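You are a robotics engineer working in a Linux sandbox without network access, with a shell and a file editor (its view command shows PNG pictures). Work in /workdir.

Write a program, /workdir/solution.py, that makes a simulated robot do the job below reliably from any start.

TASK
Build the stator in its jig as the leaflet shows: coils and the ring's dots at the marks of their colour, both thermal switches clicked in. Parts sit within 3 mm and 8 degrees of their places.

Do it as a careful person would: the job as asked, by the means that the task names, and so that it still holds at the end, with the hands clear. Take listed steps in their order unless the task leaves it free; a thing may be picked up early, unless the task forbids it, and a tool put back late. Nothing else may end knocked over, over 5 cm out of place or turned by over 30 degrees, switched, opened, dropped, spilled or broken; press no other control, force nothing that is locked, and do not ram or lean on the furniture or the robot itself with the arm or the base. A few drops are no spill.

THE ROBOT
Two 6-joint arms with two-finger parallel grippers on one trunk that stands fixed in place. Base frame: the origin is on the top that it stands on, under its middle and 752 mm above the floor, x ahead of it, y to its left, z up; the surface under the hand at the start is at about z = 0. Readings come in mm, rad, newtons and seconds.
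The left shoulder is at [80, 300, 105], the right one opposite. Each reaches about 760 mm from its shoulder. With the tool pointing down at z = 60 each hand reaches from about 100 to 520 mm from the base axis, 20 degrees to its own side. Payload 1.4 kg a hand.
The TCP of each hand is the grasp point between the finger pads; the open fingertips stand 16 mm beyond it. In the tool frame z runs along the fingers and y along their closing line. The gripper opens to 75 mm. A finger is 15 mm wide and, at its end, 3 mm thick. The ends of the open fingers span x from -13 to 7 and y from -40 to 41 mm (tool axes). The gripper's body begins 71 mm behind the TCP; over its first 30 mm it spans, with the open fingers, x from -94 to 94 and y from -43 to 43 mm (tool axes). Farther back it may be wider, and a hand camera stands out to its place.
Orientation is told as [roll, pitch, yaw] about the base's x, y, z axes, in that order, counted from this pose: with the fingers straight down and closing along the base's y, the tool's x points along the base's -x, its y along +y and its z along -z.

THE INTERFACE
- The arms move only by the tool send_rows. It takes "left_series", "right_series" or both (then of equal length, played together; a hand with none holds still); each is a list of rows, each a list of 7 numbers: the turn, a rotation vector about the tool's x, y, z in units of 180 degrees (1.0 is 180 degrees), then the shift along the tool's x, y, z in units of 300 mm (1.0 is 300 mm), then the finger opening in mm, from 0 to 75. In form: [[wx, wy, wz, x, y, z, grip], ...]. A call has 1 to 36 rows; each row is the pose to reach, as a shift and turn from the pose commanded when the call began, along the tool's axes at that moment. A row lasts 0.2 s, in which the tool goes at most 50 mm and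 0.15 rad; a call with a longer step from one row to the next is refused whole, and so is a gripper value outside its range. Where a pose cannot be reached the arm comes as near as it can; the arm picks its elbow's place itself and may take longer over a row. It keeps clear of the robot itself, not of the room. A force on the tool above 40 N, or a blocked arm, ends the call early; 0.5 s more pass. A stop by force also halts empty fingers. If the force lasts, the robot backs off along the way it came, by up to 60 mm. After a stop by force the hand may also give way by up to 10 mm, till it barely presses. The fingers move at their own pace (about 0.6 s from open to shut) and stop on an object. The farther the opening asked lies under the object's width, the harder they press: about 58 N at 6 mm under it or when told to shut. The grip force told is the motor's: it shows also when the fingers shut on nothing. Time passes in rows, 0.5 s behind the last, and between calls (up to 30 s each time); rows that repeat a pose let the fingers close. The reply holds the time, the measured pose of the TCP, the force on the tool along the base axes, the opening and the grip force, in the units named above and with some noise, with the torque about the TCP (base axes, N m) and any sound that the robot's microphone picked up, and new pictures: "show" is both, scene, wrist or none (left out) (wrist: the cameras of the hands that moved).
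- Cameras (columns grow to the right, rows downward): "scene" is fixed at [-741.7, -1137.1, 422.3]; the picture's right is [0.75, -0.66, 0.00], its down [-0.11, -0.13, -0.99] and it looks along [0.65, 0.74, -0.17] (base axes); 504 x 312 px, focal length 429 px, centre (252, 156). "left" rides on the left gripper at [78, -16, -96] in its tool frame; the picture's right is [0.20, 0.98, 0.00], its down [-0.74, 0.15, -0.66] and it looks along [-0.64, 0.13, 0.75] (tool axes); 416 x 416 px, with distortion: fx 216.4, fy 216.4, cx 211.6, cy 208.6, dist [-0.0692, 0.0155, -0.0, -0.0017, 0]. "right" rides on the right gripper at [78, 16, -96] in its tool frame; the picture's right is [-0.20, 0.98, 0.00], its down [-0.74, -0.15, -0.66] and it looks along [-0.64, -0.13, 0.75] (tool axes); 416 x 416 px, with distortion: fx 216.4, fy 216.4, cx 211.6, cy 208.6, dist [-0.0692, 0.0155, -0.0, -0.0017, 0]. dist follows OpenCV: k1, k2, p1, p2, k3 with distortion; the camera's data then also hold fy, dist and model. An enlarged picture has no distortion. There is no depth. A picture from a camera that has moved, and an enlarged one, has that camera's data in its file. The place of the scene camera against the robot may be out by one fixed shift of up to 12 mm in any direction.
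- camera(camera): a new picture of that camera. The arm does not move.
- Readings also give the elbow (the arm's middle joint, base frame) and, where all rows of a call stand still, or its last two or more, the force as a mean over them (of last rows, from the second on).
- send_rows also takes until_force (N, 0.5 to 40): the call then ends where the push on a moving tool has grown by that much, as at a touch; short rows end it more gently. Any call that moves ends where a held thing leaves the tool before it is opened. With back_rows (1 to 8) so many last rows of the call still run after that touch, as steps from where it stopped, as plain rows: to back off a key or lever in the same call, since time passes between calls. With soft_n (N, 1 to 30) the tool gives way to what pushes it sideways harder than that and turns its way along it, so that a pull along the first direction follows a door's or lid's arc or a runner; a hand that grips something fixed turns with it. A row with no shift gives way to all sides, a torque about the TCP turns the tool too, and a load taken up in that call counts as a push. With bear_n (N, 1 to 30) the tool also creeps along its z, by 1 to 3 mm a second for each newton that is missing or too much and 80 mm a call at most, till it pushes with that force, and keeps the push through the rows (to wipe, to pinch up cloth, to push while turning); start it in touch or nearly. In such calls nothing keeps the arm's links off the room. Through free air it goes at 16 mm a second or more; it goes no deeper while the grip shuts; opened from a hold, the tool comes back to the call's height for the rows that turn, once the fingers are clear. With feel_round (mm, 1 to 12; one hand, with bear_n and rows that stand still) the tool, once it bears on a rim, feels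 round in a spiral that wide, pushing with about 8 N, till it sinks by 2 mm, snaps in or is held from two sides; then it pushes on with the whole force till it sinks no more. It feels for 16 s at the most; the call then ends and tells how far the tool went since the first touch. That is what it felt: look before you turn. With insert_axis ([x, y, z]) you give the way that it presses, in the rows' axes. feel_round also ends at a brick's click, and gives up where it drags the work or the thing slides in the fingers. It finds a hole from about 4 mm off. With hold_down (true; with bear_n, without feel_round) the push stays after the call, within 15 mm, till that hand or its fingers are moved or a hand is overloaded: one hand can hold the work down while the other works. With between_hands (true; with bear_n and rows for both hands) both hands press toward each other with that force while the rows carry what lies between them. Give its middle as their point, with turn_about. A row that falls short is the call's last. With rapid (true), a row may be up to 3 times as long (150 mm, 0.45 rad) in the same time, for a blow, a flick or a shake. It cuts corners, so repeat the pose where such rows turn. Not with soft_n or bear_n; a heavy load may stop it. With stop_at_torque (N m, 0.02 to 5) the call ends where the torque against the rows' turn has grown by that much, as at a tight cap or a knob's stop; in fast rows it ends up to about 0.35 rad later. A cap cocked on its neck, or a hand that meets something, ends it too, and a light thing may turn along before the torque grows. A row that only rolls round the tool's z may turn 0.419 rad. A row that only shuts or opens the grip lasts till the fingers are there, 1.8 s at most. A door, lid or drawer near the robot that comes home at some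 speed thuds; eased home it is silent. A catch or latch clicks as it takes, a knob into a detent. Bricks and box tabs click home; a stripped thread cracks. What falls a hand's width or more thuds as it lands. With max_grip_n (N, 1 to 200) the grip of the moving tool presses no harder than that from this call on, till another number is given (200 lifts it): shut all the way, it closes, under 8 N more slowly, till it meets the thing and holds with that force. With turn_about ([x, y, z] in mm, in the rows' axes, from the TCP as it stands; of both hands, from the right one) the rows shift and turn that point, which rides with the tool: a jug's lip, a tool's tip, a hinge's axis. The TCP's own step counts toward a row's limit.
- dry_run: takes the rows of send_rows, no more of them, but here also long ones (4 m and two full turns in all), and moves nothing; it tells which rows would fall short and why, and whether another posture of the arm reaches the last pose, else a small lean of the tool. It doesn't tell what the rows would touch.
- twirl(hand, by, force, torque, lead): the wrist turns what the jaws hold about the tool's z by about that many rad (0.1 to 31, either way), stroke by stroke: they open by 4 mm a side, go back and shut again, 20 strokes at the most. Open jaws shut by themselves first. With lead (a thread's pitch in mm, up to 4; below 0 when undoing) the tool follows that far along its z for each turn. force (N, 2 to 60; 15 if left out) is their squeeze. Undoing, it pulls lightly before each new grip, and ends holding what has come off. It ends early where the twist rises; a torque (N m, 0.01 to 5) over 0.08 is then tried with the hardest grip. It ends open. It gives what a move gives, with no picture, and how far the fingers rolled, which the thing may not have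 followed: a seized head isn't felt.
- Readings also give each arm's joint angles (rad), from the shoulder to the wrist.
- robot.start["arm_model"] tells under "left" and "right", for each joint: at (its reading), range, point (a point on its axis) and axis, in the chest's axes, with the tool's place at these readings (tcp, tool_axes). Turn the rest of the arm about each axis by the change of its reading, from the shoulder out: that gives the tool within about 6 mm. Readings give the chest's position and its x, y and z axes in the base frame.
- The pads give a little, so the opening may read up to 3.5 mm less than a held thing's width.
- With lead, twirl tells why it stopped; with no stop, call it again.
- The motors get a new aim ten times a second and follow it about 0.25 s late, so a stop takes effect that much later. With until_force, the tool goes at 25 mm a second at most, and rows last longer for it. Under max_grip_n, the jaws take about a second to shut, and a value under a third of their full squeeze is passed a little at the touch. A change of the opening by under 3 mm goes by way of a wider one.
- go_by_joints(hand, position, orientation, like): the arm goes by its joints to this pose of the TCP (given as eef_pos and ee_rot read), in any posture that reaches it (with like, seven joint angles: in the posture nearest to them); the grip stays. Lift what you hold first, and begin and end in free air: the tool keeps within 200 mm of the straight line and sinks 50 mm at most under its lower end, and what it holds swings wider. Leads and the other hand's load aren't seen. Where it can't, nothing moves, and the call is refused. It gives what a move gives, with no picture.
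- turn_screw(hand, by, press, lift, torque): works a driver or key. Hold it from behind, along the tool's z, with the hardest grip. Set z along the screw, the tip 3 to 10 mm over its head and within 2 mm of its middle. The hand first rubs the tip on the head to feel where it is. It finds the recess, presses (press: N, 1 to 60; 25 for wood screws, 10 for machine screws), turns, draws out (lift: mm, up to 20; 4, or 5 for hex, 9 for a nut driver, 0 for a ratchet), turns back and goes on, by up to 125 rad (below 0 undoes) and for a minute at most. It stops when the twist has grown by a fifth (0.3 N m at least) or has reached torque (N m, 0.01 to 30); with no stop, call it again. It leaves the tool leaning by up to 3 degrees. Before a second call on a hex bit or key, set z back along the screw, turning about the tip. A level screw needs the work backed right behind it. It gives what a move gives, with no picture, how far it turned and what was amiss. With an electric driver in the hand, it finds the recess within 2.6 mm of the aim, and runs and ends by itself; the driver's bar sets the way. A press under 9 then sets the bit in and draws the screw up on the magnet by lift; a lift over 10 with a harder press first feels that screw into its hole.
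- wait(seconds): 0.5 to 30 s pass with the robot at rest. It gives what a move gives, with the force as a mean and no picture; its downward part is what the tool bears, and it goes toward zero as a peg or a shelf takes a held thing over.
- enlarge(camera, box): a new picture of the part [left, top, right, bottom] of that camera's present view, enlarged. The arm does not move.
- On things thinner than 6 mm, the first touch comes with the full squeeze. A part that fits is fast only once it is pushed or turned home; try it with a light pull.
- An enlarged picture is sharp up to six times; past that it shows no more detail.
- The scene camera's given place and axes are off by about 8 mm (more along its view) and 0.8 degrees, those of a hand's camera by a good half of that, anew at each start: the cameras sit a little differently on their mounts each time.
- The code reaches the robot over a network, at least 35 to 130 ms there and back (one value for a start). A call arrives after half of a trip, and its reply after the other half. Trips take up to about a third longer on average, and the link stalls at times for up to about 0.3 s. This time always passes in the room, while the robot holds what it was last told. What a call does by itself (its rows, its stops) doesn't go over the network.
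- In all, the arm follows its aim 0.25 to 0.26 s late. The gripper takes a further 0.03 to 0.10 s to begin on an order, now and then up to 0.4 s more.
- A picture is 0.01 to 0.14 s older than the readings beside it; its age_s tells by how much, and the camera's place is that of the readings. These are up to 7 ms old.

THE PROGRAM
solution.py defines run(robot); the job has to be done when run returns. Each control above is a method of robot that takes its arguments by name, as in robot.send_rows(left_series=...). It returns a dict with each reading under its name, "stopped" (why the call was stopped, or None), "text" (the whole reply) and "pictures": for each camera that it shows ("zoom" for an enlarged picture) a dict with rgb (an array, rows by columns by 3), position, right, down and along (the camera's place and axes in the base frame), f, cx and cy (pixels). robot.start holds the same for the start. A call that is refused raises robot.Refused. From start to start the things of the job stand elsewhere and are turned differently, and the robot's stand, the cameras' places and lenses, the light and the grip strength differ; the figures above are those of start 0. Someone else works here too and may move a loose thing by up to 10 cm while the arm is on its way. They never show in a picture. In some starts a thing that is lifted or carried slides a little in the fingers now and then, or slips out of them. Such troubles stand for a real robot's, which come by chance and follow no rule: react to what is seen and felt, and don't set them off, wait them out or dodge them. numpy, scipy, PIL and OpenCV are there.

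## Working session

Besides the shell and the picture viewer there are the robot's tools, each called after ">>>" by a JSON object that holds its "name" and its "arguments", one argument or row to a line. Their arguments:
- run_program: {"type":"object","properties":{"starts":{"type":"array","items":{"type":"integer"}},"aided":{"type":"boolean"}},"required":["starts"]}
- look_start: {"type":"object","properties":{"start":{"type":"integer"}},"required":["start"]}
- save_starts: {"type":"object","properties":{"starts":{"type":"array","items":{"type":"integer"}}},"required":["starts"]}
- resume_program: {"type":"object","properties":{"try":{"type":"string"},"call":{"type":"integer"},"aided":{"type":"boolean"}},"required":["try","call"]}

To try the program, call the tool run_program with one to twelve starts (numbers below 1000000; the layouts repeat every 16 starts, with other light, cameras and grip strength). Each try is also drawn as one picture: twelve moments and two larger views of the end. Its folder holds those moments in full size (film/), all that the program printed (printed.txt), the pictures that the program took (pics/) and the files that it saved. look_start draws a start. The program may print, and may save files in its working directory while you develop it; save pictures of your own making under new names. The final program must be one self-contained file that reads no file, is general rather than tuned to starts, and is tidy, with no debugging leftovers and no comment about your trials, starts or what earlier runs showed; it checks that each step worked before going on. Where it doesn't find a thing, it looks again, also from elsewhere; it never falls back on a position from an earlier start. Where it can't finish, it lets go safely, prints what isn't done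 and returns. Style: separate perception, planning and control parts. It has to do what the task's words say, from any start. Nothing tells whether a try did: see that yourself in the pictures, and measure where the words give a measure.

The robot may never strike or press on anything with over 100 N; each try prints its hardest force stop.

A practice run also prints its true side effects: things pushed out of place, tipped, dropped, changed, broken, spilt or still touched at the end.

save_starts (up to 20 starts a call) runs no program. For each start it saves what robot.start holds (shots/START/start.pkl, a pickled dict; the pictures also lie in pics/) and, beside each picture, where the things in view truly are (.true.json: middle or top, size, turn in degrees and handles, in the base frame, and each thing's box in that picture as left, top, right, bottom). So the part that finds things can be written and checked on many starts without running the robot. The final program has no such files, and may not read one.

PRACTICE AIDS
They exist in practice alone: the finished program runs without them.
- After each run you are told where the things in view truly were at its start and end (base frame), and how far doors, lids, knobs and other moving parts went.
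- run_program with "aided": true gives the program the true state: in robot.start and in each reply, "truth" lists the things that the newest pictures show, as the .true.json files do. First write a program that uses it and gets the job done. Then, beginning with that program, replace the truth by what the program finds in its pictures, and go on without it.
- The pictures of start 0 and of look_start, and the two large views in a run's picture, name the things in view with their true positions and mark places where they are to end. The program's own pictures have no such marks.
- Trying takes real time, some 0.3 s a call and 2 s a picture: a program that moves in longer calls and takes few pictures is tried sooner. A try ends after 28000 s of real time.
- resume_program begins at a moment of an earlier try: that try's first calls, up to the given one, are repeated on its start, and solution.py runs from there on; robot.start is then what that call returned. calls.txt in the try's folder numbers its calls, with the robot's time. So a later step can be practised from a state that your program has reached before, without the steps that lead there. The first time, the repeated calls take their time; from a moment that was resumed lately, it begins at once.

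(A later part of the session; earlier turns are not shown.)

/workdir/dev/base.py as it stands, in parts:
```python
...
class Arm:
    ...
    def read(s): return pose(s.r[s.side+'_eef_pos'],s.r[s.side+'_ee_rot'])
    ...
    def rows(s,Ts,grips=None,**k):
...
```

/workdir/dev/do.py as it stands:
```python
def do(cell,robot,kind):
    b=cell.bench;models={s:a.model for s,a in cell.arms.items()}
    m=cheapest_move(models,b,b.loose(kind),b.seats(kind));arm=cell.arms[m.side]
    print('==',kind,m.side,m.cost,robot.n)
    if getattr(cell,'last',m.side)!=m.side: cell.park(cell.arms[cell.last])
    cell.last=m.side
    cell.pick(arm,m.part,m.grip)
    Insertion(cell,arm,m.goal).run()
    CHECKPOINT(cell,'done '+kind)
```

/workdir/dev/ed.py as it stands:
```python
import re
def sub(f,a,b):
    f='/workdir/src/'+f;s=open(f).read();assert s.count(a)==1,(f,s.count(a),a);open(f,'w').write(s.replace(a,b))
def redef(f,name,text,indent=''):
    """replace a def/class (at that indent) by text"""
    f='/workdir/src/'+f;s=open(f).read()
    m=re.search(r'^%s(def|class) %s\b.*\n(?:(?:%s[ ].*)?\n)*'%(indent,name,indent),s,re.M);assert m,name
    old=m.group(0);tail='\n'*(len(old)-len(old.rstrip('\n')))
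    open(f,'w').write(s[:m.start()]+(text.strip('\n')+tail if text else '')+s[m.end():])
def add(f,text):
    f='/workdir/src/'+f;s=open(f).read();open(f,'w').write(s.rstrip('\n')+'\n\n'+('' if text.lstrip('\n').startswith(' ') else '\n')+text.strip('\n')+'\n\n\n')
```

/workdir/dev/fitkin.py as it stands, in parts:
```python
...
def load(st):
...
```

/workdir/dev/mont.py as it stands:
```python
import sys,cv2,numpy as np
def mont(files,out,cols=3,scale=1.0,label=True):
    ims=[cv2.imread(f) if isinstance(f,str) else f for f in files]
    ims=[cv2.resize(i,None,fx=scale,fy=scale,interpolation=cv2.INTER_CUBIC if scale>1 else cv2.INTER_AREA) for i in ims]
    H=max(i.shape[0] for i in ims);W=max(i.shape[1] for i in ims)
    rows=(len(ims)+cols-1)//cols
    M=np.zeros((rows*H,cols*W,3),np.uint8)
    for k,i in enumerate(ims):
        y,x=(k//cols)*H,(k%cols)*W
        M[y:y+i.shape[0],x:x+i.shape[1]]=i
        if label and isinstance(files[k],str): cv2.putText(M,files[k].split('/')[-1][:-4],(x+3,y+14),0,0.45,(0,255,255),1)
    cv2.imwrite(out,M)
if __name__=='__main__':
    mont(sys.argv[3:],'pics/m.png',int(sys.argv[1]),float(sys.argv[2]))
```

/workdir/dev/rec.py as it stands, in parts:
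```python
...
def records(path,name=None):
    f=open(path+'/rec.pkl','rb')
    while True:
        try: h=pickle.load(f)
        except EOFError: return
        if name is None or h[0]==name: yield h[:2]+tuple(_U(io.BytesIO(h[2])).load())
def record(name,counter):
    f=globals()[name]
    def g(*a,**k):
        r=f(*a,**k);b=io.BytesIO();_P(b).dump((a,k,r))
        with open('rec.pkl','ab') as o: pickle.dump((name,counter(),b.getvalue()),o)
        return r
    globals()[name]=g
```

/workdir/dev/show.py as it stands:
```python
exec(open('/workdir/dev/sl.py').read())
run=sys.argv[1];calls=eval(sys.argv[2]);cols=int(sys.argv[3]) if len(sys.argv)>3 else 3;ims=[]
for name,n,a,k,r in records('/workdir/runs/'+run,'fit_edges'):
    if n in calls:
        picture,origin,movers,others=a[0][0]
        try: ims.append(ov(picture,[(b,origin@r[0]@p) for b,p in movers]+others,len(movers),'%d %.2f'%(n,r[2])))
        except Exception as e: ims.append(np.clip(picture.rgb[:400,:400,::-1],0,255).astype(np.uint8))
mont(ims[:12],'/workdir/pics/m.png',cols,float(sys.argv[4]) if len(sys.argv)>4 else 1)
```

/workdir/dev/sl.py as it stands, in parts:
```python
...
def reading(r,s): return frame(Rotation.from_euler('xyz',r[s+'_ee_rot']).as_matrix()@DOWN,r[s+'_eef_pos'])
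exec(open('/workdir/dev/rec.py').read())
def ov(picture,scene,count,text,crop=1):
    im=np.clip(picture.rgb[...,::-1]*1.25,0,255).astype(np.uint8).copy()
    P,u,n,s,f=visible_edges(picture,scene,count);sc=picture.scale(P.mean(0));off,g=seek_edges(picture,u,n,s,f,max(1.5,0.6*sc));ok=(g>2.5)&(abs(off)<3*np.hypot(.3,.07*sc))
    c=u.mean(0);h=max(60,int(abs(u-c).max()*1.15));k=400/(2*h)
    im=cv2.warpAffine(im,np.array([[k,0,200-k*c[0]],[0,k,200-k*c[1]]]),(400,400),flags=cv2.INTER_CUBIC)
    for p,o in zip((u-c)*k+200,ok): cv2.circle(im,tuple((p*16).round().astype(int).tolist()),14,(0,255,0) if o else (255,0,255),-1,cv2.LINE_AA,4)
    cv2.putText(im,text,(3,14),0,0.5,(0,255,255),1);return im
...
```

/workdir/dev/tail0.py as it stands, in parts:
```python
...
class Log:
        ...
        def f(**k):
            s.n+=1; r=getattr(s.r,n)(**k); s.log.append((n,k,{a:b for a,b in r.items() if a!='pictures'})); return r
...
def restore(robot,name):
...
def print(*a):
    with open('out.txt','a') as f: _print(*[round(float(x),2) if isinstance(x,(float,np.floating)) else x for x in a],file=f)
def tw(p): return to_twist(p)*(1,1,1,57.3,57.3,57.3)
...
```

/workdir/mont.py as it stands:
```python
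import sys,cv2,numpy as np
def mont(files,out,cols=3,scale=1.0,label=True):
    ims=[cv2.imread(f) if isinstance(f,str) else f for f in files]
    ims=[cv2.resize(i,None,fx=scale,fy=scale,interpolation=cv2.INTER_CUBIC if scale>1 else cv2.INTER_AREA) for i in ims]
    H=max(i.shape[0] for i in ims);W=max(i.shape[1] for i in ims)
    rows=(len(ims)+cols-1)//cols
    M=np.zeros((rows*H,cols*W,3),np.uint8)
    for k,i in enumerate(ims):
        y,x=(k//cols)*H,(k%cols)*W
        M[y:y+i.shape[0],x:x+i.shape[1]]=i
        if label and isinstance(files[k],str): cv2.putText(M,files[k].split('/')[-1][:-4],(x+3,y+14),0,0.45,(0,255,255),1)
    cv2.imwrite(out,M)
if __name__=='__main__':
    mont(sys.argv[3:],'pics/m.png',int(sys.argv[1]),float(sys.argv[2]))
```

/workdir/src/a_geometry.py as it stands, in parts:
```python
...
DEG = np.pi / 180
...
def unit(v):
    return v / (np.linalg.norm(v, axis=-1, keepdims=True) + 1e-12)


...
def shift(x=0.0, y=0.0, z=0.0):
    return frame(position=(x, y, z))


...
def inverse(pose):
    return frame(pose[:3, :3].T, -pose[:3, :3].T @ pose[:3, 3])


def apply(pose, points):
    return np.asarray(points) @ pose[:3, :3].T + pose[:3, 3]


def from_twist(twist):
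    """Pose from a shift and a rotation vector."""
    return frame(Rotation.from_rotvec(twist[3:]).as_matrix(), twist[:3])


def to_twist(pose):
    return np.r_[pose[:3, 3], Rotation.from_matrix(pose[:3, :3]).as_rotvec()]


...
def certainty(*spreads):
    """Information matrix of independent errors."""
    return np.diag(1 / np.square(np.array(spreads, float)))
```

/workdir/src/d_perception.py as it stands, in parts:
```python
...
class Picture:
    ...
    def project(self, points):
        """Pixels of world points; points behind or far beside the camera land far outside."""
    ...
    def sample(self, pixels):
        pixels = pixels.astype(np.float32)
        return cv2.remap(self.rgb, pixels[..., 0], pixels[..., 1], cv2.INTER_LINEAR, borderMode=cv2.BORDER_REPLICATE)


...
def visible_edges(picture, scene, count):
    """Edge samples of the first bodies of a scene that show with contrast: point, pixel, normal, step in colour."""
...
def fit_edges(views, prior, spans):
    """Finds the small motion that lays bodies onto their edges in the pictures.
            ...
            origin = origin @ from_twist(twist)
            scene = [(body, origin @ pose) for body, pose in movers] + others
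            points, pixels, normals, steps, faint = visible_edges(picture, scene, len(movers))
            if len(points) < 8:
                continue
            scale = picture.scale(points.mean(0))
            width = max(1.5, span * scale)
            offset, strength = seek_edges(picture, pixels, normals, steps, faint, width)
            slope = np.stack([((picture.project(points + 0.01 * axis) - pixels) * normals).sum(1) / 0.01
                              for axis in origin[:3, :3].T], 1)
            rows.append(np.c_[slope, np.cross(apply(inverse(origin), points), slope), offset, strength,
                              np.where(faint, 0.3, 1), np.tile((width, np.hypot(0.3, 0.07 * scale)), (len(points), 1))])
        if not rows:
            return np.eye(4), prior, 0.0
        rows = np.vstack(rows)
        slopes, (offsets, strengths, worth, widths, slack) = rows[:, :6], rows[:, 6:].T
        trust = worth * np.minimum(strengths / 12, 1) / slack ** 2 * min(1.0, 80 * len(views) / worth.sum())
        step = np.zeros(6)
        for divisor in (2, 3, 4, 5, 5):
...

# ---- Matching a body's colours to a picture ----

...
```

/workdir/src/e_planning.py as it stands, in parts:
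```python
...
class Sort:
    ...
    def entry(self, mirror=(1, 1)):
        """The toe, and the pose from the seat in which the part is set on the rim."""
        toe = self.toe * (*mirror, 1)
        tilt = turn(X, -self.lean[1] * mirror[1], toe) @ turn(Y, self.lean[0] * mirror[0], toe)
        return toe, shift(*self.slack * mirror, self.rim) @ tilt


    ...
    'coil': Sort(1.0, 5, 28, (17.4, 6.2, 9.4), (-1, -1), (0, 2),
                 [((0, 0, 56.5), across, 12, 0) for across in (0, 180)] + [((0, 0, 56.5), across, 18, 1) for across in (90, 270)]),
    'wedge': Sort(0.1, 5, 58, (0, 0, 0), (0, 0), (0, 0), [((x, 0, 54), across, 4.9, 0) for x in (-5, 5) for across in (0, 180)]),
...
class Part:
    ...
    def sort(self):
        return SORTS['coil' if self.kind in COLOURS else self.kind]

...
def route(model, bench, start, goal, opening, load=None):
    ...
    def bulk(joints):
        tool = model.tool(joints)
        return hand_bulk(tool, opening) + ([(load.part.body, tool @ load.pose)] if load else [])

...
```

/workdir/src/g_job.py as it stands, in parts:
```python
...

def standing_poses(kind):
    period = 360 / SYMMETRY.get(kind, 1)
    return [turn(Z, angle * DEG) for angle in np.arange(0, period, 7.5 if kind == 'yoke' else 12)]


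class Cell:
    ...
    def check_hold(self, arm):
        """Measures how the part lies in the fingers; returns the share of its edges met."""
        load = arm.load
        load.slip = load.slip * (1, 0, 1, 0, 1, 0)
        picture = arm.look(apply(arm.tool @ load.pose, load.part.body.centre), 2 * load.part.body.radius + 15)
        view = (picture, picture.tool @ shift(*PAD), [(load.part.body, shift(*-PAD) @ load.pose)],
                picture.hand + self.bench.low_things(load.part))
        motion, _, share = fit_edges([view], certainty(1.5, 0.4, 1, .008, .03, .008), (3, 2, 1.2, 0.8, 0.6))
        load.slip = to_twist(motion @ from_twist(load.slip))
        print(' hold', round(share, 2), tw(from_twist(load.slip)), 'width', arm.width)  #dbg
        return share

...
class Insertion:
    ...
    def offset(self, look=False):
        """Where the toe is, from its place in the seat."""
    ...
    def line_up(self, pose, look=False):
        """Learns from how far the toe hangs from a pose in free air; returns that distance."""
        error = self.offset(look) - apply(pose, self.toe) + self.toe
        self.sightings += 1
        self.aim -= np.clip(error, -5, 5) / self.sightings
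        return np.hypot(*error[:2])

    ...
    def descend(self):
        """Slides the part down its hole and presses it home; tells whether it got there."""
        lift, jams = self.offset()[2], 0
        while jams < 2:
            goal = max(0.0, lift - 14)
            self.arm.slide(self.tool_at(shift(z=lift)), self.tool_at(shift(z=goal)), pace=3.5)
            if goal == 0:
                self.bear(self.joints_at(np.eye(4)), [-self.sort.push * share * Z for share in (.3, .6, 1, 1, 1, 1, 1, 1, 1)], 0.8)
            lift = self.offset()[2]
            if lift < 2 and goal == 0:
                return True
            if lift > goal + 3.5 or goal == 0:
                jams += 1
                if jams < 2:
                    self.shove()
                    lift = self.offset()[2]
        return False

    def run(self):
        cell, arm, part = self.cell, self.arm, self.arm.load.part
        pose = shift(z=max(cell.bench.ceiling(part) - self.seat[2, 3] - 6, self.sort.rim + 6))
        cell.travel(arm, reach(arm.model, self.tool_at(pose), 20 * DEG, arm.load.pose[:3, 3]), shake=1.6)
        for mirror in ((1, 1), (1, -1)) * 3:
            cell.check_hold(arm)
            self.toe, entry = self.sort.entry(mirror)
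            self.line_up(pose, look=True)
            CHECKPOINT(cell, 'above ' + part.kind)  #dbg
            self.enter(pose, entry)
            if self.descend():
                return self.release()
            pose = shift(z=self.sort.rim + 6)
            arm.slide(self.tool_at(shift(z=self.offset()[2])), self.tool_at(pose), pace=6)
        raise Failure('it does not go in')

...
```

```bash
cd /workdir; cut -c1-130 runs/027_start0/out.txt | grep -v world | head -85
```

```text
== yoke left 0.61 104
 inspect 0.71 [ 0.05 -0.83  0.39  0.09 -0.06 -0.08]
 inspect 0.74 [ 0.24  0.63 -0.09  0.02  0.03  0.1 ]
 inspect 0.78 [-0.   -0.88 -0.    0.06 -0.    0.09]
 at grip [ 0.59 -0.98 -0.34 -0.27 -0.31  0.28]
 hold 0.92 [-2.08 -0.01 -0.28 -0.08 -0.33 -0.02] width 10.8
 hold 0.93 [-2.09  0.   -0.29 -0.13 -0.33  0.  ] width 10.8
  offset True [-3.83  1.16 54.47] [ 0.17  0.67 -0.17] [-0.3, 0.1, -5.9] 
# 116 above yoke 6 28
  offset True [ 0.47 -1.88 16.82] [-0.08  0.06  0.03] [-1.3, 1.2, -6.2] 
  offset True [-1.65 -0.31 12.78] [-0.1   0.84 -0.09] [-0.7, 0.1, -7.2] 
  offset True [ 0.65 -1.73 13.61] [-0.09  0.67 -0.29] [-1.3, 0.6, -6.0] 
  offset False [ 0.92  1.85 10.15] [0.54 0.63 0.01] [0.3, -0.1, -4.9] 
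  offset True [-0.14 -0.29 10.22] [ 0.47  0.8  -0.29] [0.3, -0.1, -4.9] 
  offset False [-0.74  0.52  4.33] [ 1.12  1.19 -0.15] [1.0, -1.4, -5.1] 
  offset False [-0.74  0.52  4.33] [ 1.12  1.19 -0.15] [1.0, -1.4, -5.1] 
  offset False [-0.08 -1.05 -0.32] [ 0.05  0.33 -0.32] [1.0, 0.3, -1.2] 
 hold 0.92 [-2.08  0.03 -0.38 -0.2  -0.29 -0.03] width 10.8
  offset True [0.13 0.4  0.13] [-0.07  0.42 -0.15] [1.0, 0.3, -1.2] 
 seated 0.94 [ 0.36  0.29 -0.31  0.01  0.16 -0.07]
# 135 done yoke 7 67
== red left 1.38 135
 inspect 0.74 [ 1.96  4.22 -3.78  0.34  0.23  2.12]
 inspect 0.71 [ 0.06 -0.16  0.11  0.14 -0.27  0.23]
 inspect 0.74 [-0.63 -0.12  0.14 -0.01  0.12 -0.15]
 at grip [ 0.42  1.08 -1.09  0.26 -0.06  0.11]
 hold 0.63 [ 0.33  0.03 -1.52  0.22  0.01  0.11] width 11.3
 hold 0.48 [-0.28 -0.04 -1.38  0.06 -1.41  0.09] width 11.3
   guide 0.73 [ 0.33  0.32 -0.25  0.    0.   -0.14]
  offset True [-1.75  0.67 62.76] [0.16 1.35 0.03] [-0.5, -0.2, -1.7] 
# 147 above red 9 89
   guide 0.8 [ 0.01  0.02 -0.23  0.    0.    0.02]
  offset True [ 0.64 -0.16 30.28] [-1.67 -0.24  0.16] [2.0, -0.3, -0.1] 
   guide 0.78 [ 0.    0.   -0.22  0.    0.    0.01]
  offset True [-0.32 -0.19 31.15] [-1.75 -0.03  0.11] [-0.2, 0.6, -1.9] 
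  offset False [-0.67  1.25 29.34] [-1.58 -0.16  0.04] [0.3, -0.6, 3.2] 
   guide 0.79 [-0.   -0.   -0.21  0.    0.    0.01]
  offset True [-0.28  0.04 29.48] [-1.59 -0.1   0.09] [0.3, -0.6, 3.2] 
  offset False [ 1.72  1.01 22.23] [-1.46 -0.85 -0.02] [-1.6, 0.9, -1.6] 
  offset False [ 1.72  1.01 22.23] [-1.46 -0.85 -0.02] [-1.6, 0.9, -1.6] 
  offset False [0.77 0.76 7.59] [ 0.   -0.22 -0.08] [-0.8, 0.5, -2.7] 
  offset False [0.35 1.15 3.03] [-0.16 -0.17 -0.14] [0.7, 0.4, 4.6] 
   guide 0.86 [-0.16  0.12 -0.25  0.    0.    0.03]
  offset True [0.39 0.17 3.29] [-0.1  -0.02 -0.05] [0.7, 0.4, 4.6] 
  offset False [0.01 0.86 3.12] [-0.3   0.16  0.04] [1.0, 0.9, 3.1] 
  offset False [0.09 0.43 3.09] [-0.4   0.21  0.1 ] [-0.4, 1.1, 2.9] 
  offset False [0.08 0.36 3.  ] [-0.3   0.21  0.12] [-2.8, 3.5, 1.3] 
  offset False [0.05 0.31 3.3 ] [-0.29  0.21  0.14] [-0.8, 1.3, 4.4] 
  offset False [-0.15  0.07  3.26] [-0.29  0.32  0.15] [-2.5, 3.0, 2.4] 
  offset False [-0.44  0.08  3.25] [-0.29  0.32  0.15] [-1.3, 3.1, 3.5] 
  offset False [-0.81  0.13  3.01] [-0.28  0.43  0.26] [-1.1, 1.7, 3.4] 
  offset False [-1.64 -0.01  2.68] [-0.27  0.6   0.14] [-2.6, 2.6, 1.8] 
  offset False [-2.23 -0.03  2.46] [-0.27  0.82  0.13] [-0.7, 1.8, 2.9] 
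  offset False [-3.14 -0.13  2.25] [-0.27  0.82  0.07] [-0.9, 3.2, 2.8] 
  offset False [-3.14 -0.13  2.25] [-0.27  0.82  0.07] [-0.9, 3.2, 2.8] 
  offset False [-1.24  1.02  2.32] [-0.19 -0.07 -0.16] [-0.3, 1.1, 4.4] 
  offset False [-1.24  1.02  2.32] [-0.19 -0.07 -0.16] [-0.3, 1.1, 4.4] 
 hold 0.51 [ 0.19  0.08 -3.12  0.44  0.07 -0.1 ] width 11.3
   guide 0.79 [-0.07  0.01 -0.24  0.    0.    0.01]
  offset True [ 0.49  1.36 33.27] [ 1.03 -1.61 -0.14] [1.2, -1.1, -1.8] 
# 173 above red 10 138
   guide 0.8 [-0.   -0.02 -0.26  0.    0.    0.01]
  offset True [-0.35  1.62 31.95] [ 2.11  0.15 -0.11] [-1.8, 2.1, -2.3] 
  offset False [-0.95  2.24 31.67] [ 2.08  0.09 -0.11] [-1.3, 1.4, 1.4] 
   guide 0.79 [ 0.01  0.01 -0.27  0.    0.   -0.  ]
  offset True [-0.41  1.51 31.94] [ 2.14  0.12 -0.11] [-1.3, 1.4, 1.4] 
  offset False [-0.76  2.14 31.79] [ 1.93 -0.04 -0.22] [-0.5, -0.2, 3.3] 
  offset False [-0.53  1.65 31.78] [ 1.94  0.03 -0.22] [-0.1, -0.1, 3.0] 
  offset False [ 0.49 -0.02 22.4 ] [ 2.11 -0.59 -0.62] [-0.5, -0.3, -1.0] 
  offset False [ 0.49 -0.02 22.4 ] [ 2.11 -0.59 -0.62] [-0.5, -0.3, -1.0] 
  offset False [-0.25  1.56  7.36] [ 0.35 -0.24  0.03] [0.5, 0.1, -2.3] 
  offset False [-1.11  1.47  4.03] [ 0.02  0.05 -0.19] [0.5, -0.2, 5.7] 
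   guide 0.87 [ 0.04 -0.01 -0.26  0.    0.   -0.01]
  offset True [-0.03 -0.1   4.16] [0.04 0.18 0.04] [0.5, -0.2, 5.7] 
  offset False [0.61 1.25 4.23] [0.05 0.07 0.04] [0.7, 1.1, 4.3] 
  offset False [1.15 1.38 4.21] [0.16 0.02 0.19] [1.3, -0.2, 4.9] 
  offset False [1.29 1.64 4.21] [0.16 0.02 0.2 ] [2.7, -0.7, 5.5] 
  offset False [2.7  2.17 4.29] [ 0.33 -0.1   0.3 ] [1.8, -1.0, 4.4] 
  offset False [2.7  2.17 4.29] [ 0.33 -0.1   0.3 ] [1.8, -1.0, 4.4] 
  offset False [-0.66  1.1   4.05] [-0.03  0.05 -0.06] [-0.5, 0.3, 6.9] 
  offset False [-0.66  1.1   4.05] [-0.03  0.05 -0.06] [-0.5, 0.3, 6.9] 
 hold 0.51 [ 0.17  0.03 -3.05  0.48  0.95  0.33] width 11.3
   guide 0.78 [-0.01  0.06 -0.19  0.    0.   -0.08]
  offset True [ 0.64  1.43 32.59] [ 0.51 -1.05 -0.46] [-0.9, -0.4, -1.8] 
# 193 above red 11 173
```

```bash
cd /workdir && python3 dev/show.py 027_start0 "[137,139,141,144,146,172]" 3 1.3
```

```text
(no output)
```

View /workdir/pics/m.png

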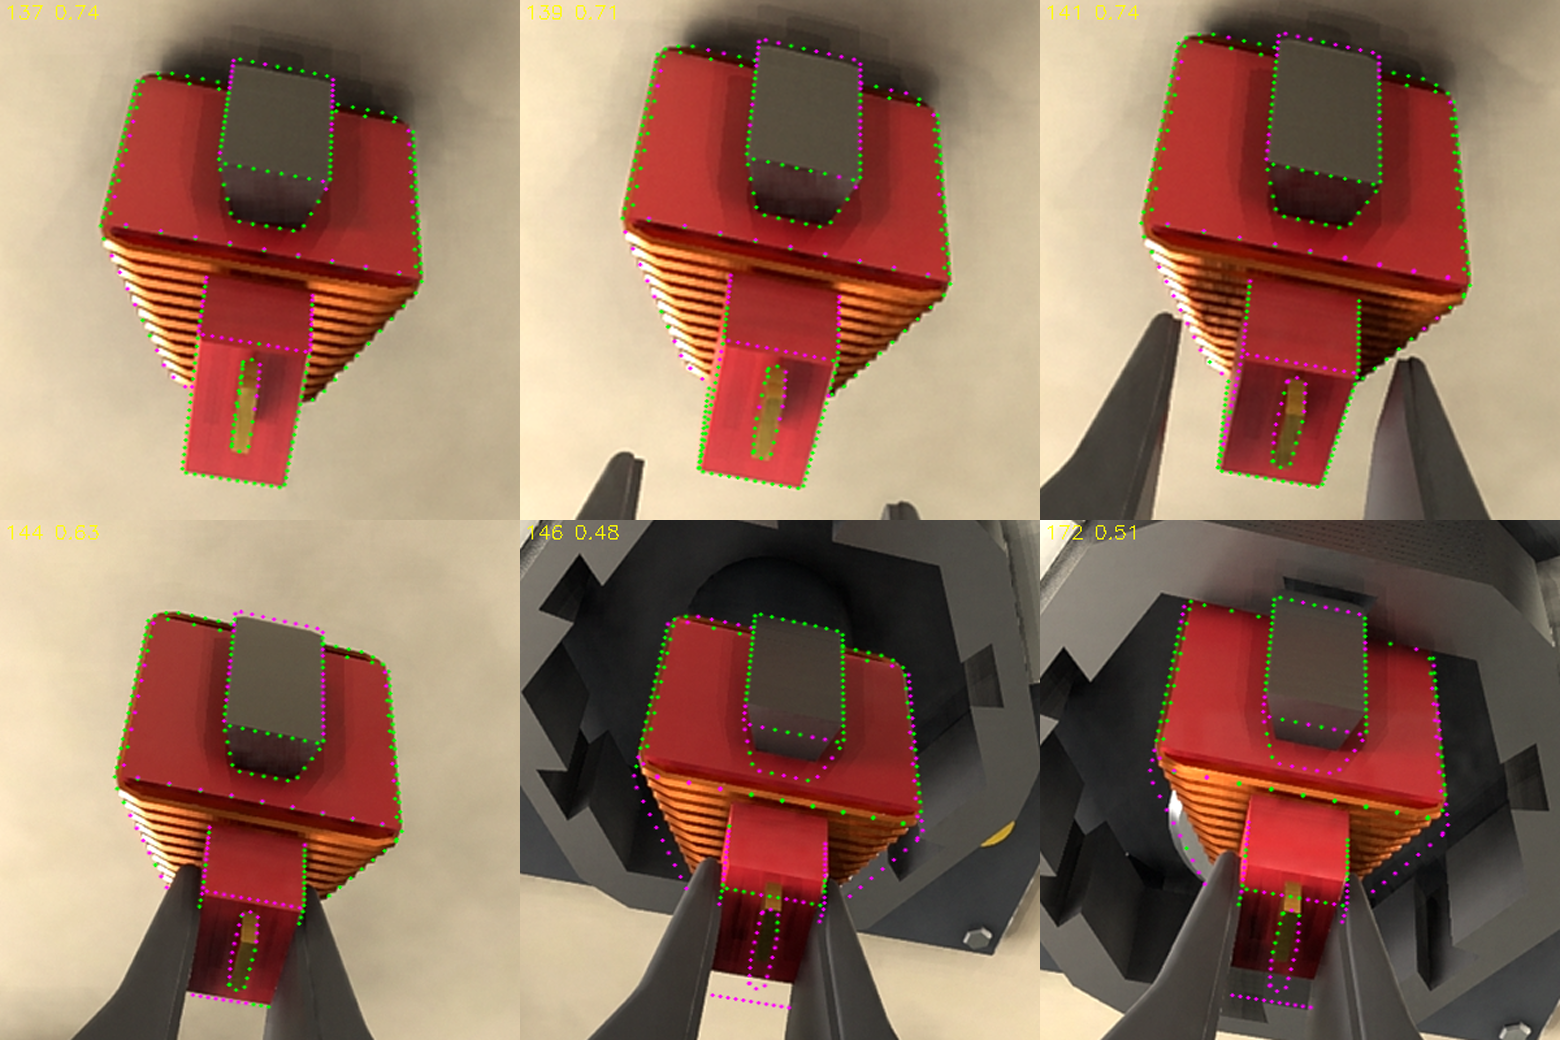

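```bash
cd /workdir && cat > /tmp/e.py <<'E'
exec(open('/workdir/dev/ed.py').read())
redef('d_perception.py','seek_edges','''
def edge_profiles(picture, pixels, normals, steps, faint, span):
    """Offsets along the normals within a span of pixels; at each, the strength of the expected step in colour and its likeness."""
    offsets = np.arange(-np.ceil(2 * span) - 6, np.ceil(2 * span) + 7) / 2
    line = pixels[:, None] + normals[:, None] * offsets[:, None]
    profile = sum(picture.sample(line + side * normals[:, None, ::-1] * (1, -1)) for side in (-1, 0, 1)) / 3
    taps = np.arange(-4, 5)
    kernel = taps * np.exp(-taps ** 2 / 5.0)
    slope = np.lib.stride_tricks.sliding_window_view(profile, 9, axis=1) @ (2 * kernel / abs(kernel).sum())
    strength = np.einsum('nsc,nc->ns', slope, unit(steps))
    strength[faint] = abs(strength[faint])
    return offsets[4:-4], strength, strength / (np.linalg.norm(slope, axis=2) + 1e-6)


def seek_edges(picture, pixels, normals, steps, faint, span):
    """Offset along each normal, within a span of pixels, of the expected step in colour, and its strength."""
    offsets, strength, likeness = edge_profiles(picture, pixels, normals, steps, faint, span)
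    offsets, likeness = offsets[1:-1], likeness[:, 1:-1]
    before, here, after = strength[:, :-2], strength[:, 1:-1], strength[:, 2:]
    merit = ((here >= before) & (here > after) & (likeness > 0.5)) * here * likeness * np.exp(-0.75 * (offsets / span) ** 2)
    best = np.arange(len(pixels)), merit.argmax(1)
    finer = (before[best] - after[best]) / np.minimum(before[best] - 2 * here[best] + after[best], -1e-6)
    return offsets[best[1]] + np.clip(finer / 4, -0.5, 0.5), np.where(merit[best] > 0, here[best], 0)


def edge_slopes(picture, origin, points, pixels, normals):
    """How far each edge sample moves along its normal (pixels) with a twist in the axes of an origin."""
    slope = np.stack([((picture.project(points + 0.01 * axis) - pixels) * normals).sum(1) / 0.01 for axis in origin[:3, :3].T], 1)
    return np.c_[slope, np.cross(apply(inverse(origin), points), slope)]
''')
sub('d_perception.py','''            slope = np.stack([((picture.project(points + 0.01 * axis) - pixels) * normals).sum(1) / 0.01
                              for axis in origin[:3, :3].T], 1)
            rows.append(np.c_[slope, np.cross(apply(inverse(origin), points), slope), offset, strength,''','''            rows.append(np.c_[edge_slopes(picture, origin, points, pixels, normals), offset, strength,''')
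sub('d_perception.py',"# ---- Matching a body's colours",'''def search_edges(view, twists, prior):
    """Like fit_edges for one view, but tries each of some twists first; returns the motion and the share."""
    picture, origin, movers, others = view
    points, pixels, normals, steps, faint = visible_edges(picture, [(body, origin @ pose) for body, pose in movers] + others, len(movers))
    if len(points) < 8:
        return np.eye(4), 0.0
    moves, scale = edge_slopes(picture, origin, points, pixels, normals) @ twists.T, picture.scale(points.mean(0))
    offsets, strength, likeness = edge_profiles(picture, pixels, normals, steps, faint, min(abs(moves).max(), 20 * scale) + 1)
    merit = np.float32(np.tanh(np.maximum(strength, 0) / 20) * likeness ** 2 * np.where(faint, 0.3, 1)[:, None])
    merit = cv2.dilate(merit, np.ones((1, 2 * int(0.8 * scale) + 1)))
    merits = np.take_along_axis(merit, np.clip(2 * (moves - offsets[0]) + 0.5, 0, len(offsets) - 1).astype(int), 1).sum(0)
    results = []
    for _ in range(4):
        best = merits.argmax()
        start = from_twist(twists[best])
        motion, _, share = fit_edges([(picture, origin @ start, movers, others)], prior, (1.5, 1, 0.7, 0.6))
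        results.append((start @ motion, share))
        merits[abs(moves - moves[:, [best]]).mean(0) < 0.7 * scale] = 0
    return max(results, key=lambda entry: entry[1])


def twist_grid(*ranges):
    return np.array(list(itertools.product(*map(np.atleast_1d, ranges))), float)


# ---- Matching a body's colours''')
E
python3 /tmp/e.py
cat > /tmp/a.py <<'E'
exec(open('/workdir/dev/sl.py').read())
ims=[]
T=twist_grid(np.arange(-6,6.1,1),0,np.arange(-5,9.1,1),0,np.arange(-15,15.1,1.5)*DEG,0)
for name,n,a,k,r in records('/workdir/runs/027_start0','fit_edges'):
    if len(a[2])==5 and abs(a[1][1,1]-1/.16)<1e-3:
        v=a[0][0];t=time.time();m,s=search_edges(v,T,certainty(1.5, 0.4, 1, .008, .03, .008))
        print(n,round(r[2],2),tw(r[0]@v[2][0][1])[:3],round(s,2),tw(m@v[2][0][1])[:3],tw(m),round(time.time()-t,2))
        if n in (144,146,172): ims.append(ov(v[0],[(b,v[1]@m@p) for b,p in v[2]]+v[3],1,'%d %.2f'%(n,s)))
mont(ims,'/workdir/pics/m.png',3,1.3)
E
python3 /tmp/a.py
```

```text
113 0.92 [-10.22 -45.47  19.74] 0.92 [-10.21 -45.46  19.72] [-2.67 -0.    0.02 -0.1  -0.02 -0.02] 2.47
115 0.93 [-10.21 -45.45  19.77] 0.93 [-10.21 -45.45  19.77] [-0.01  0.01 -0.01 -0.13  0.   -0.  ] 1.36
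129 0.92 [-10.2  -45.39  19.73] 0.92 [-10.2  -45.39  19.72] [ 0.02  0.04 -0.11 -0.2   0.04 -0.02] 0.35
144 0.63 [10.15 -0.17 54.12] 0.65 [10.13 -0.16 54.21] [-0.13  0.04 -0.34  0.23  0.09  0.14] 0.22
146 0.48 [ 8.16 -0.09 54.48] 0.67 [ 6.79 -0.14 57.87] [ 0.83  0.    3.13  0.19 -4.41  0.23] 0.25
172 0.51 [10.07 -0.36 52.51] 0.67 [11.85 -0.35 56.91] [ 0.96  0.05  2.91  0.43  2.89 -0.02] 0.23
192 0.51 [10.9  -0.37 52.42] 0.72 [12.26 -0.34 56.48] [ 0.75 -0.04  4.27  0.4   1.57  0.37] 0.27
222 0.52 [11.02 -0.54 52.65] 0.64 [10.31 -0.42 56.57] [ 1.02 -0.01  3.84  0.44 -1.76 -0.03] 0.27
250 0.47 [13.27 -0.2  50.74] 0.63 [15.39 -0.12 54.93] [ 1.31 -0.02  3.01  0.13  3.35  0.09] 0.3
280 0.43 [13.56 -0.13 49.55] 0.63 [17.15 -0.06 54.48] [ 0.56 -0.07  4.72  0.03  3.78  0.16] 0.29
```

View /workdir/pics/m.png

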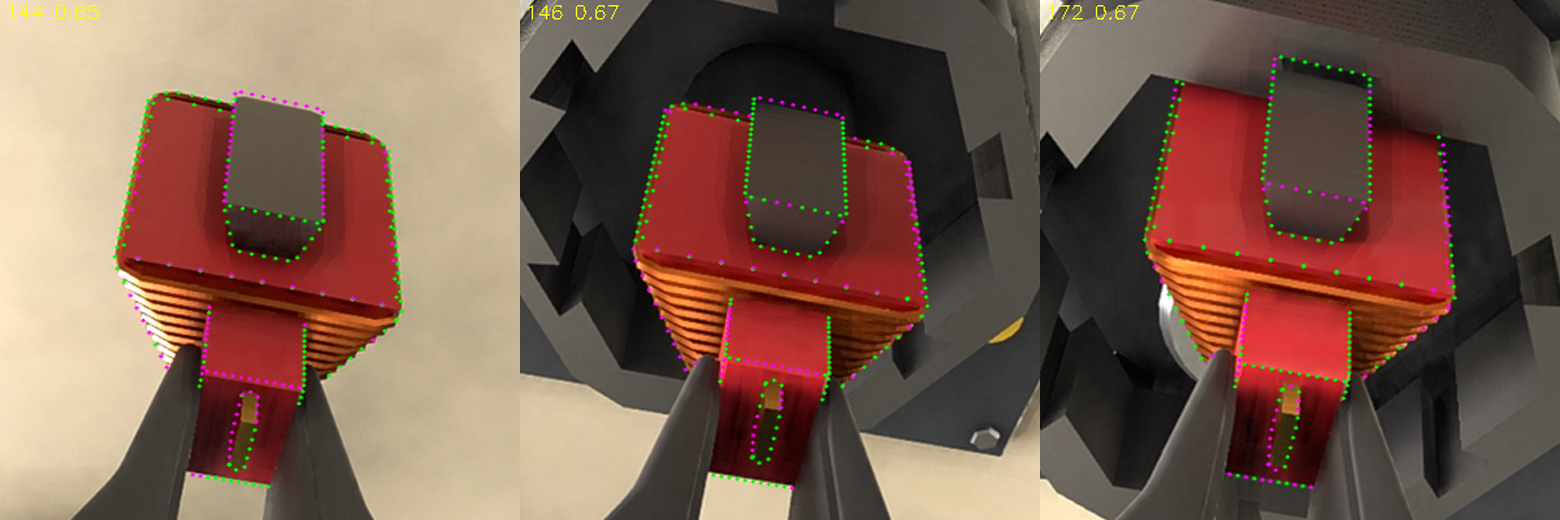

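```bash
cd /workdir && cat > /tmp/a.py <<'E'
exec(open('/workdir/dev/sl.py').read())
ims=[]
for name,n,a,k,r in records('/workdir/runs/027_start0','fit_edges'):
    if len(a[2])==5 and abs(a[1][1,1]-1/.16)<1e-3 and n>140:
        v=a[0][0];B,p=v[2][0]
        if n==144: p0=r[0]@p
        v=(v[0],v[1],[(B,p0)],v[3]);out=[]
        for pit in range(-6,7,2):
            T=twist_grid(np.arange(-6,6.1,.7),0,np.arange(-5,9.1,.7),0,pit*DEG,0)
            m,s=search_edges(v,T,certainty(1.5, 0.4, 1, .008, .001, .008));out.append('%.2f(%.1f,%.1f)'%(s,m[0,3],m[2,3]))
            if n in (146,172) and pit in (-4,0,2): ims.append(ov(v[0],[(B,v[1]@m@p0)]+v[3],1,'%d %d %.2f'%(n,pit,s)))
        print(n,*out)
mont(ims,'/workdir/pics/m.png',3,1.3)
E
python3 /tmp/a.py
```

```text
144 0.46(3.0,-2.7) 0.54(2.4,-2.2) 0.58(1.0,-0.9) 0.65(-0.1,0.3) 0.60(-0.7,1.0) 0.56(-1.3,1.6) 0.49(-1.2,1.3)
146 0.62(1.6,2.6) 0.66(0.5,3.5) 0.65(-0.1,4.5) 0.56(-0.6,4.9) 0.48(-1.0,5.2) 0.46(-1.3,5.4) 0.41(-1.8,5.8)
172 0.55(2.9,0.5) 0.60(2.2,0.9) 0.64(1.3,1.6) 0.69(0.6,2.6) 0.67(0.1,3.4) 0.57(-0.2,3.7) 0.52(-0.0,2.9)
192 0.56(3.3,-0.2) 0.60(2.5,0.7) 0.67(1.6,1.6) 0.69(0.9,2.3) 0.71(0.3,3.0) 0.62(-0.1,3.3) 0.53(-0.9,3.9)
222 0.55(3.2,0.1) 0.56(2.6,0.7) 0.65(1.5,1.8) 0.68(0.7,2.6) 0.66(0.3,3.1) 0.61(-0.2,3.5) 0.58(-1.2,4.4)
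250 0.50(4.5,-1.7) 0.55(3.8,-1.0) 0.57(2.7,-0.3) 0.63(2.0,0.7) 0.60(1.3,1.2) 0.65(0.9,1.7) 0.63(0.5,2.2)
280 0.40(6.1,-3.0) 0.43(4.5,-3.7) 0.50(3.4,-0.9) 0.49(2.4,0.0) 0.55(1.8,0.6) 0.59(1.2,1.3) 0.62(0.9,1.6)
```

View /workdir/pics/m.png

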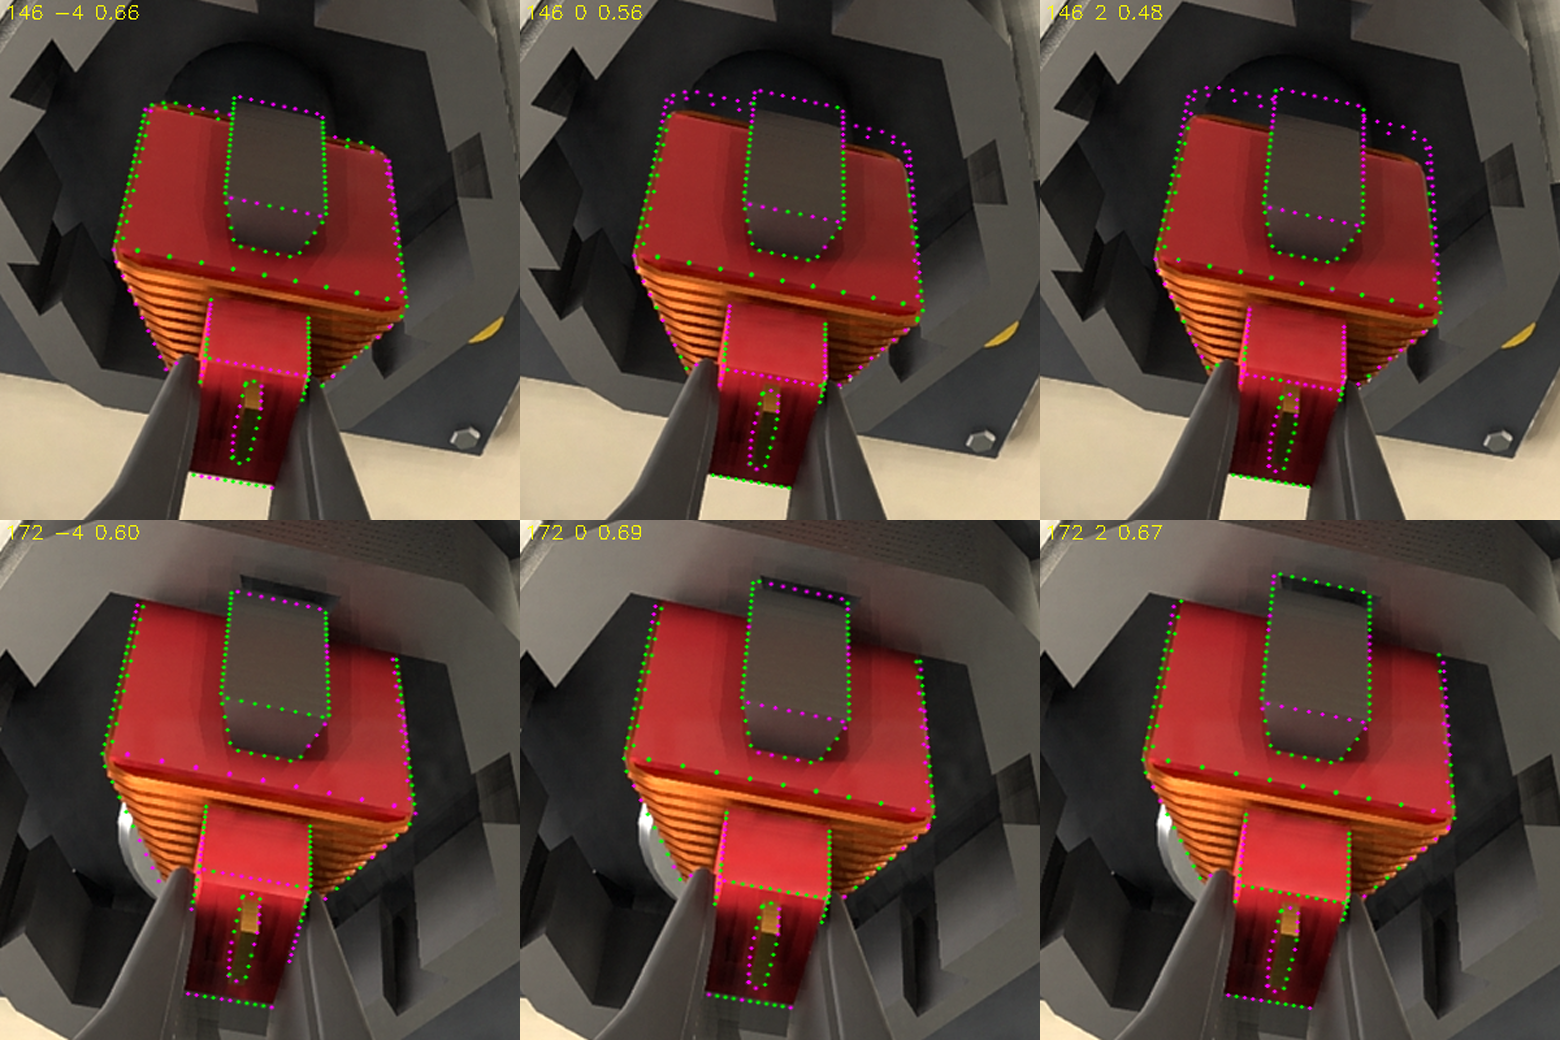

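```bash
cd /workdir && cat > /tmp/e.py <<'E'
exec(open('/workdir/dev/ed.py').read())
sub('d_perception.py',"return max(results, key=lambda entry: entry[1])","return max(results, key=lambda entry: entry[1] - 0.008 * np.sqrt(to_twist(entry[0]) @ prior @ to_twist(entry[0])))")
sub('g_job.py',"        motion, _, share = fit_edges([view], certainty(1.5, 0.4, 1, .008, .03, .008), (3, 2, 1.2, 0.8, 0.6))","        motion, share = search_edges(view, SLIPS, certainty(1.5, 0.4, 1, .008, .03, .008))")
sub('g_job.py',"2 * load.part.body.radius + 15)","2 * load.part.body.radius + 25)")
sub('g_job.py',"\n\n\ndef standing_poses","\nSLIPS = twist_grid(np.arange(-7, 7.1), 0, np.arange(-5, 10.1), 0, np.arange(-15, 15.1, 1.5) * DEG, 0)\n\n\ndef standing_poses")
sub('g_job.py',"""            pose = shift(z=self.sort.rim + 6)
""","")
sub('g_job.py',"""        cell.check_hold(arm)
        self.offset(look=True)
        load.part""","""        load.part""")
sub('g_job.py',"if lift < 2 and goal == 0:","if lift < 2.5 and goal == 0:")
sub('g_job.py',"""            cell.check_hold(arm)
            self.toe, entry = self.sort.entry(mirror)
            self.line_up(pose, look=True)
""","""            self.toe, entry = self.sort.entry(mirror)
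            self.line_up(pose, look=True)
            cell.check_hold(arm)
""")
sub('e_planning.py',"56.5), across, 12","56), across, 12");sub('e_planning.py',"56.5), across, 18","56), across, 18")
E
python3 /tmp/e.py; cat > dev/x7.py <<'E'
def run(robot):
    robot=Log(robot);robot.n=135;cell=restore(robot,'/workdir/runs/027_start0/state135.pkl')
    record('search_edges',lambda:robot.n);record('fit_edges',lambda:robot.n)
    for kind in ['red']*2+['yellow']*2+['blue']*2+['wedge']*6: do(cell,robot,kind)
E
python3 - <<'E'
s=open('/workdir/dev/rec.py').read()
s=s.replace("        r=f(*a,**k);b=","        global _DEPTH\n        _DEPTH+=1\n        try: r=f(*a,**k)\n        finally: _DEPTH-=1\n        if _DEPTH: return r\n        b=").replace("def record(name","_DEPTH=0\ndef record(name")
open('/workdir/dev/rec.py','w').write(s)
open('/workdir/dev/show.py','w').write('''exec(open('/workdir/dev/sl.py').read())
run=sys.argv[1];calls=eval(sys.argv[2]);cols=int(sys.argv[3]) if len(sys.argv)>3 else 3;ims=[]
for name,n,a,k,r in records('/workdir/runs/'+run):
    if n in calls and name in('fit_edges','search_edges'):
        picture,origin,movers,others=a[0][0] if name=='fit_edges' else a[0]
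        try: ims.append(ov(picture,[(b,origin@r[0]@p) for b,p in movers]+others,len(movers),'%d %.2f'%(n,r[-1])))
        except Exception as e: ims.append(np.clip(picture.rgb[:400,:400,::-1],0,255).astype(np.uint8))
mont(ims[:12],'/workdir/pics/m.png',cols,float(sys.argv[4]) if len(sys.argv)>4 else 1)
''')
E
./mk.sh dev/do.py dev/x7.py
```

```text
(no output)
```

>>> {"name": "resume_program", "arguments": {
  "try": "runs/027_start0",
  "call": 135
}}

```text
start 0: the program crashed; ended at 475 s after 112 calls; force stops 0; side effects: ss coil is still touched; picture: runs/028_start0/film.png
truly, at the start (base frame, mm): stator yoke middle [411.0, 198.0, 14.0], turned -94.0 degrees; red coil middle [177.0, 90.0, 32.0], turned 35.0 degrees; slot wedge middle [400.0, -130.0, 33.0], turned 0.0 degrees; yellow coil middle [402.0, 425.0, 32.0], turned 76.0 degrees; slot wedge middle [400.0, -166.0, 33.0], turned 0.0 degrees; blue coil middle [204.0, 248.0, 32.0], turned 138.0 degrees; slot wedge middle [400.0, -202.0, 33.0], turned 0.0 degrees; red coil middle [397.0, 333.0, 32.0], turned -31.0 degrees; slot wedge middle [400.0, -238.0, 33.0], turned 0.0 degrees; yellow coil middle [280.0, 263.0, 32.0], turned -1.0 degrees; slot wedge middle [400.0, -274.0, 33.0], turned 0.0 degrees; blue coil middle [330.0, 326.0, 32.0], turned 78.0 degrees; slot wedge middle [400.0, -310.0, 33.0], turned 0.0 degrees; link ring middle [188.0, -112.0, 12.0], turned -120.0 degrees; thermal switch middle [293.0, -284.0, 12.0], turned 45.0 degrees; wire spool middle [700.0, -420.0, 50.0], turned -82.0 degrees
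truly, at the end (base frame, mm): stator yoke middle [330.0, 40.0, 31.0], turned -151.0 degrees; red coil middle [331.0, 73.0, 40.0], turned 88.0 degrees; slot wedge middle [400.0, -130.0, 33.0], turned 0.0 degrees; yellow coil middle [300.0, 58.0, 106.0], turned 149.0 degrees; slot wedge middle [400.0, -166.0, 33.0], turned 0.0 degrees; blue coil middle [204.0, 248.0, 32.0], turned 138.0 degrees; slot wedge middle [400.0, -202.0, 33.0], turned 0.0 degrees; red coil middle [329.0, 8.0, 40.0], turned -91.0 degrees; slot wedge middle [400.0, -238.0, 33.0], turned 0.0 degrees; yellow coil middle [357.0, 23.0, 40.0], turned -32.0 degrees; slot wedge middle [400.0, -274.0, 33.0], turned 0.0 degrees; blue coil middle [330.0, 326.0, 32.0], turned 78.0 degrees; slot wedge middle [400.0, -310.0, 33.0], turned 0.0 degrees; link ring middle [188.0, -112.0, 12.0], turned -120.0 degrees; thermal switch middle [288.0, -163.0, 12.0], turned -88.0 degrees; thermal switch middle [293.0, -284.0, 12.0], turned 45.0 degrees
Traceback (most recent call last):
  File "solution.py", line 1645, in run
    for kind in ['red']*2+['yellow']*2+['blue']*2+['wedge']*6: do(cell,robot,kind)
                                                               ~~^^^^^^^^^^^^^^^^^
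  File "solution.py", line 1640, in do
    Insertion(cell,arm,m.goal).run()
    ~~~~~~~~~~~~~~~~~~~~~~~~~~~~~~^^
  File "solution.py", line 1528, in run
    self.enter(pose, entry)
    ~~~~~~~~~~^^^^^^^^^^^^^
  File "solution.py", line 1492, in enter
    self.arm.slide(self.tool_at(pose), self.tool_at(above), pace=5)
    ~~~~~~~~~~~~~~^^^^^^^^^^^^^^^^^^^^^^^^^^^^^^^^^^^^^^^^^^^^^^^^^
  File "solution.py", line 1227, in slide
    joints = self.joints_for(start @ from_twist(twist * min(1, k / count)))
  File "solution.py", line 1219, in joints_for
    raise Failure('out of reach')
<run_path>.Failure: out of reach
```

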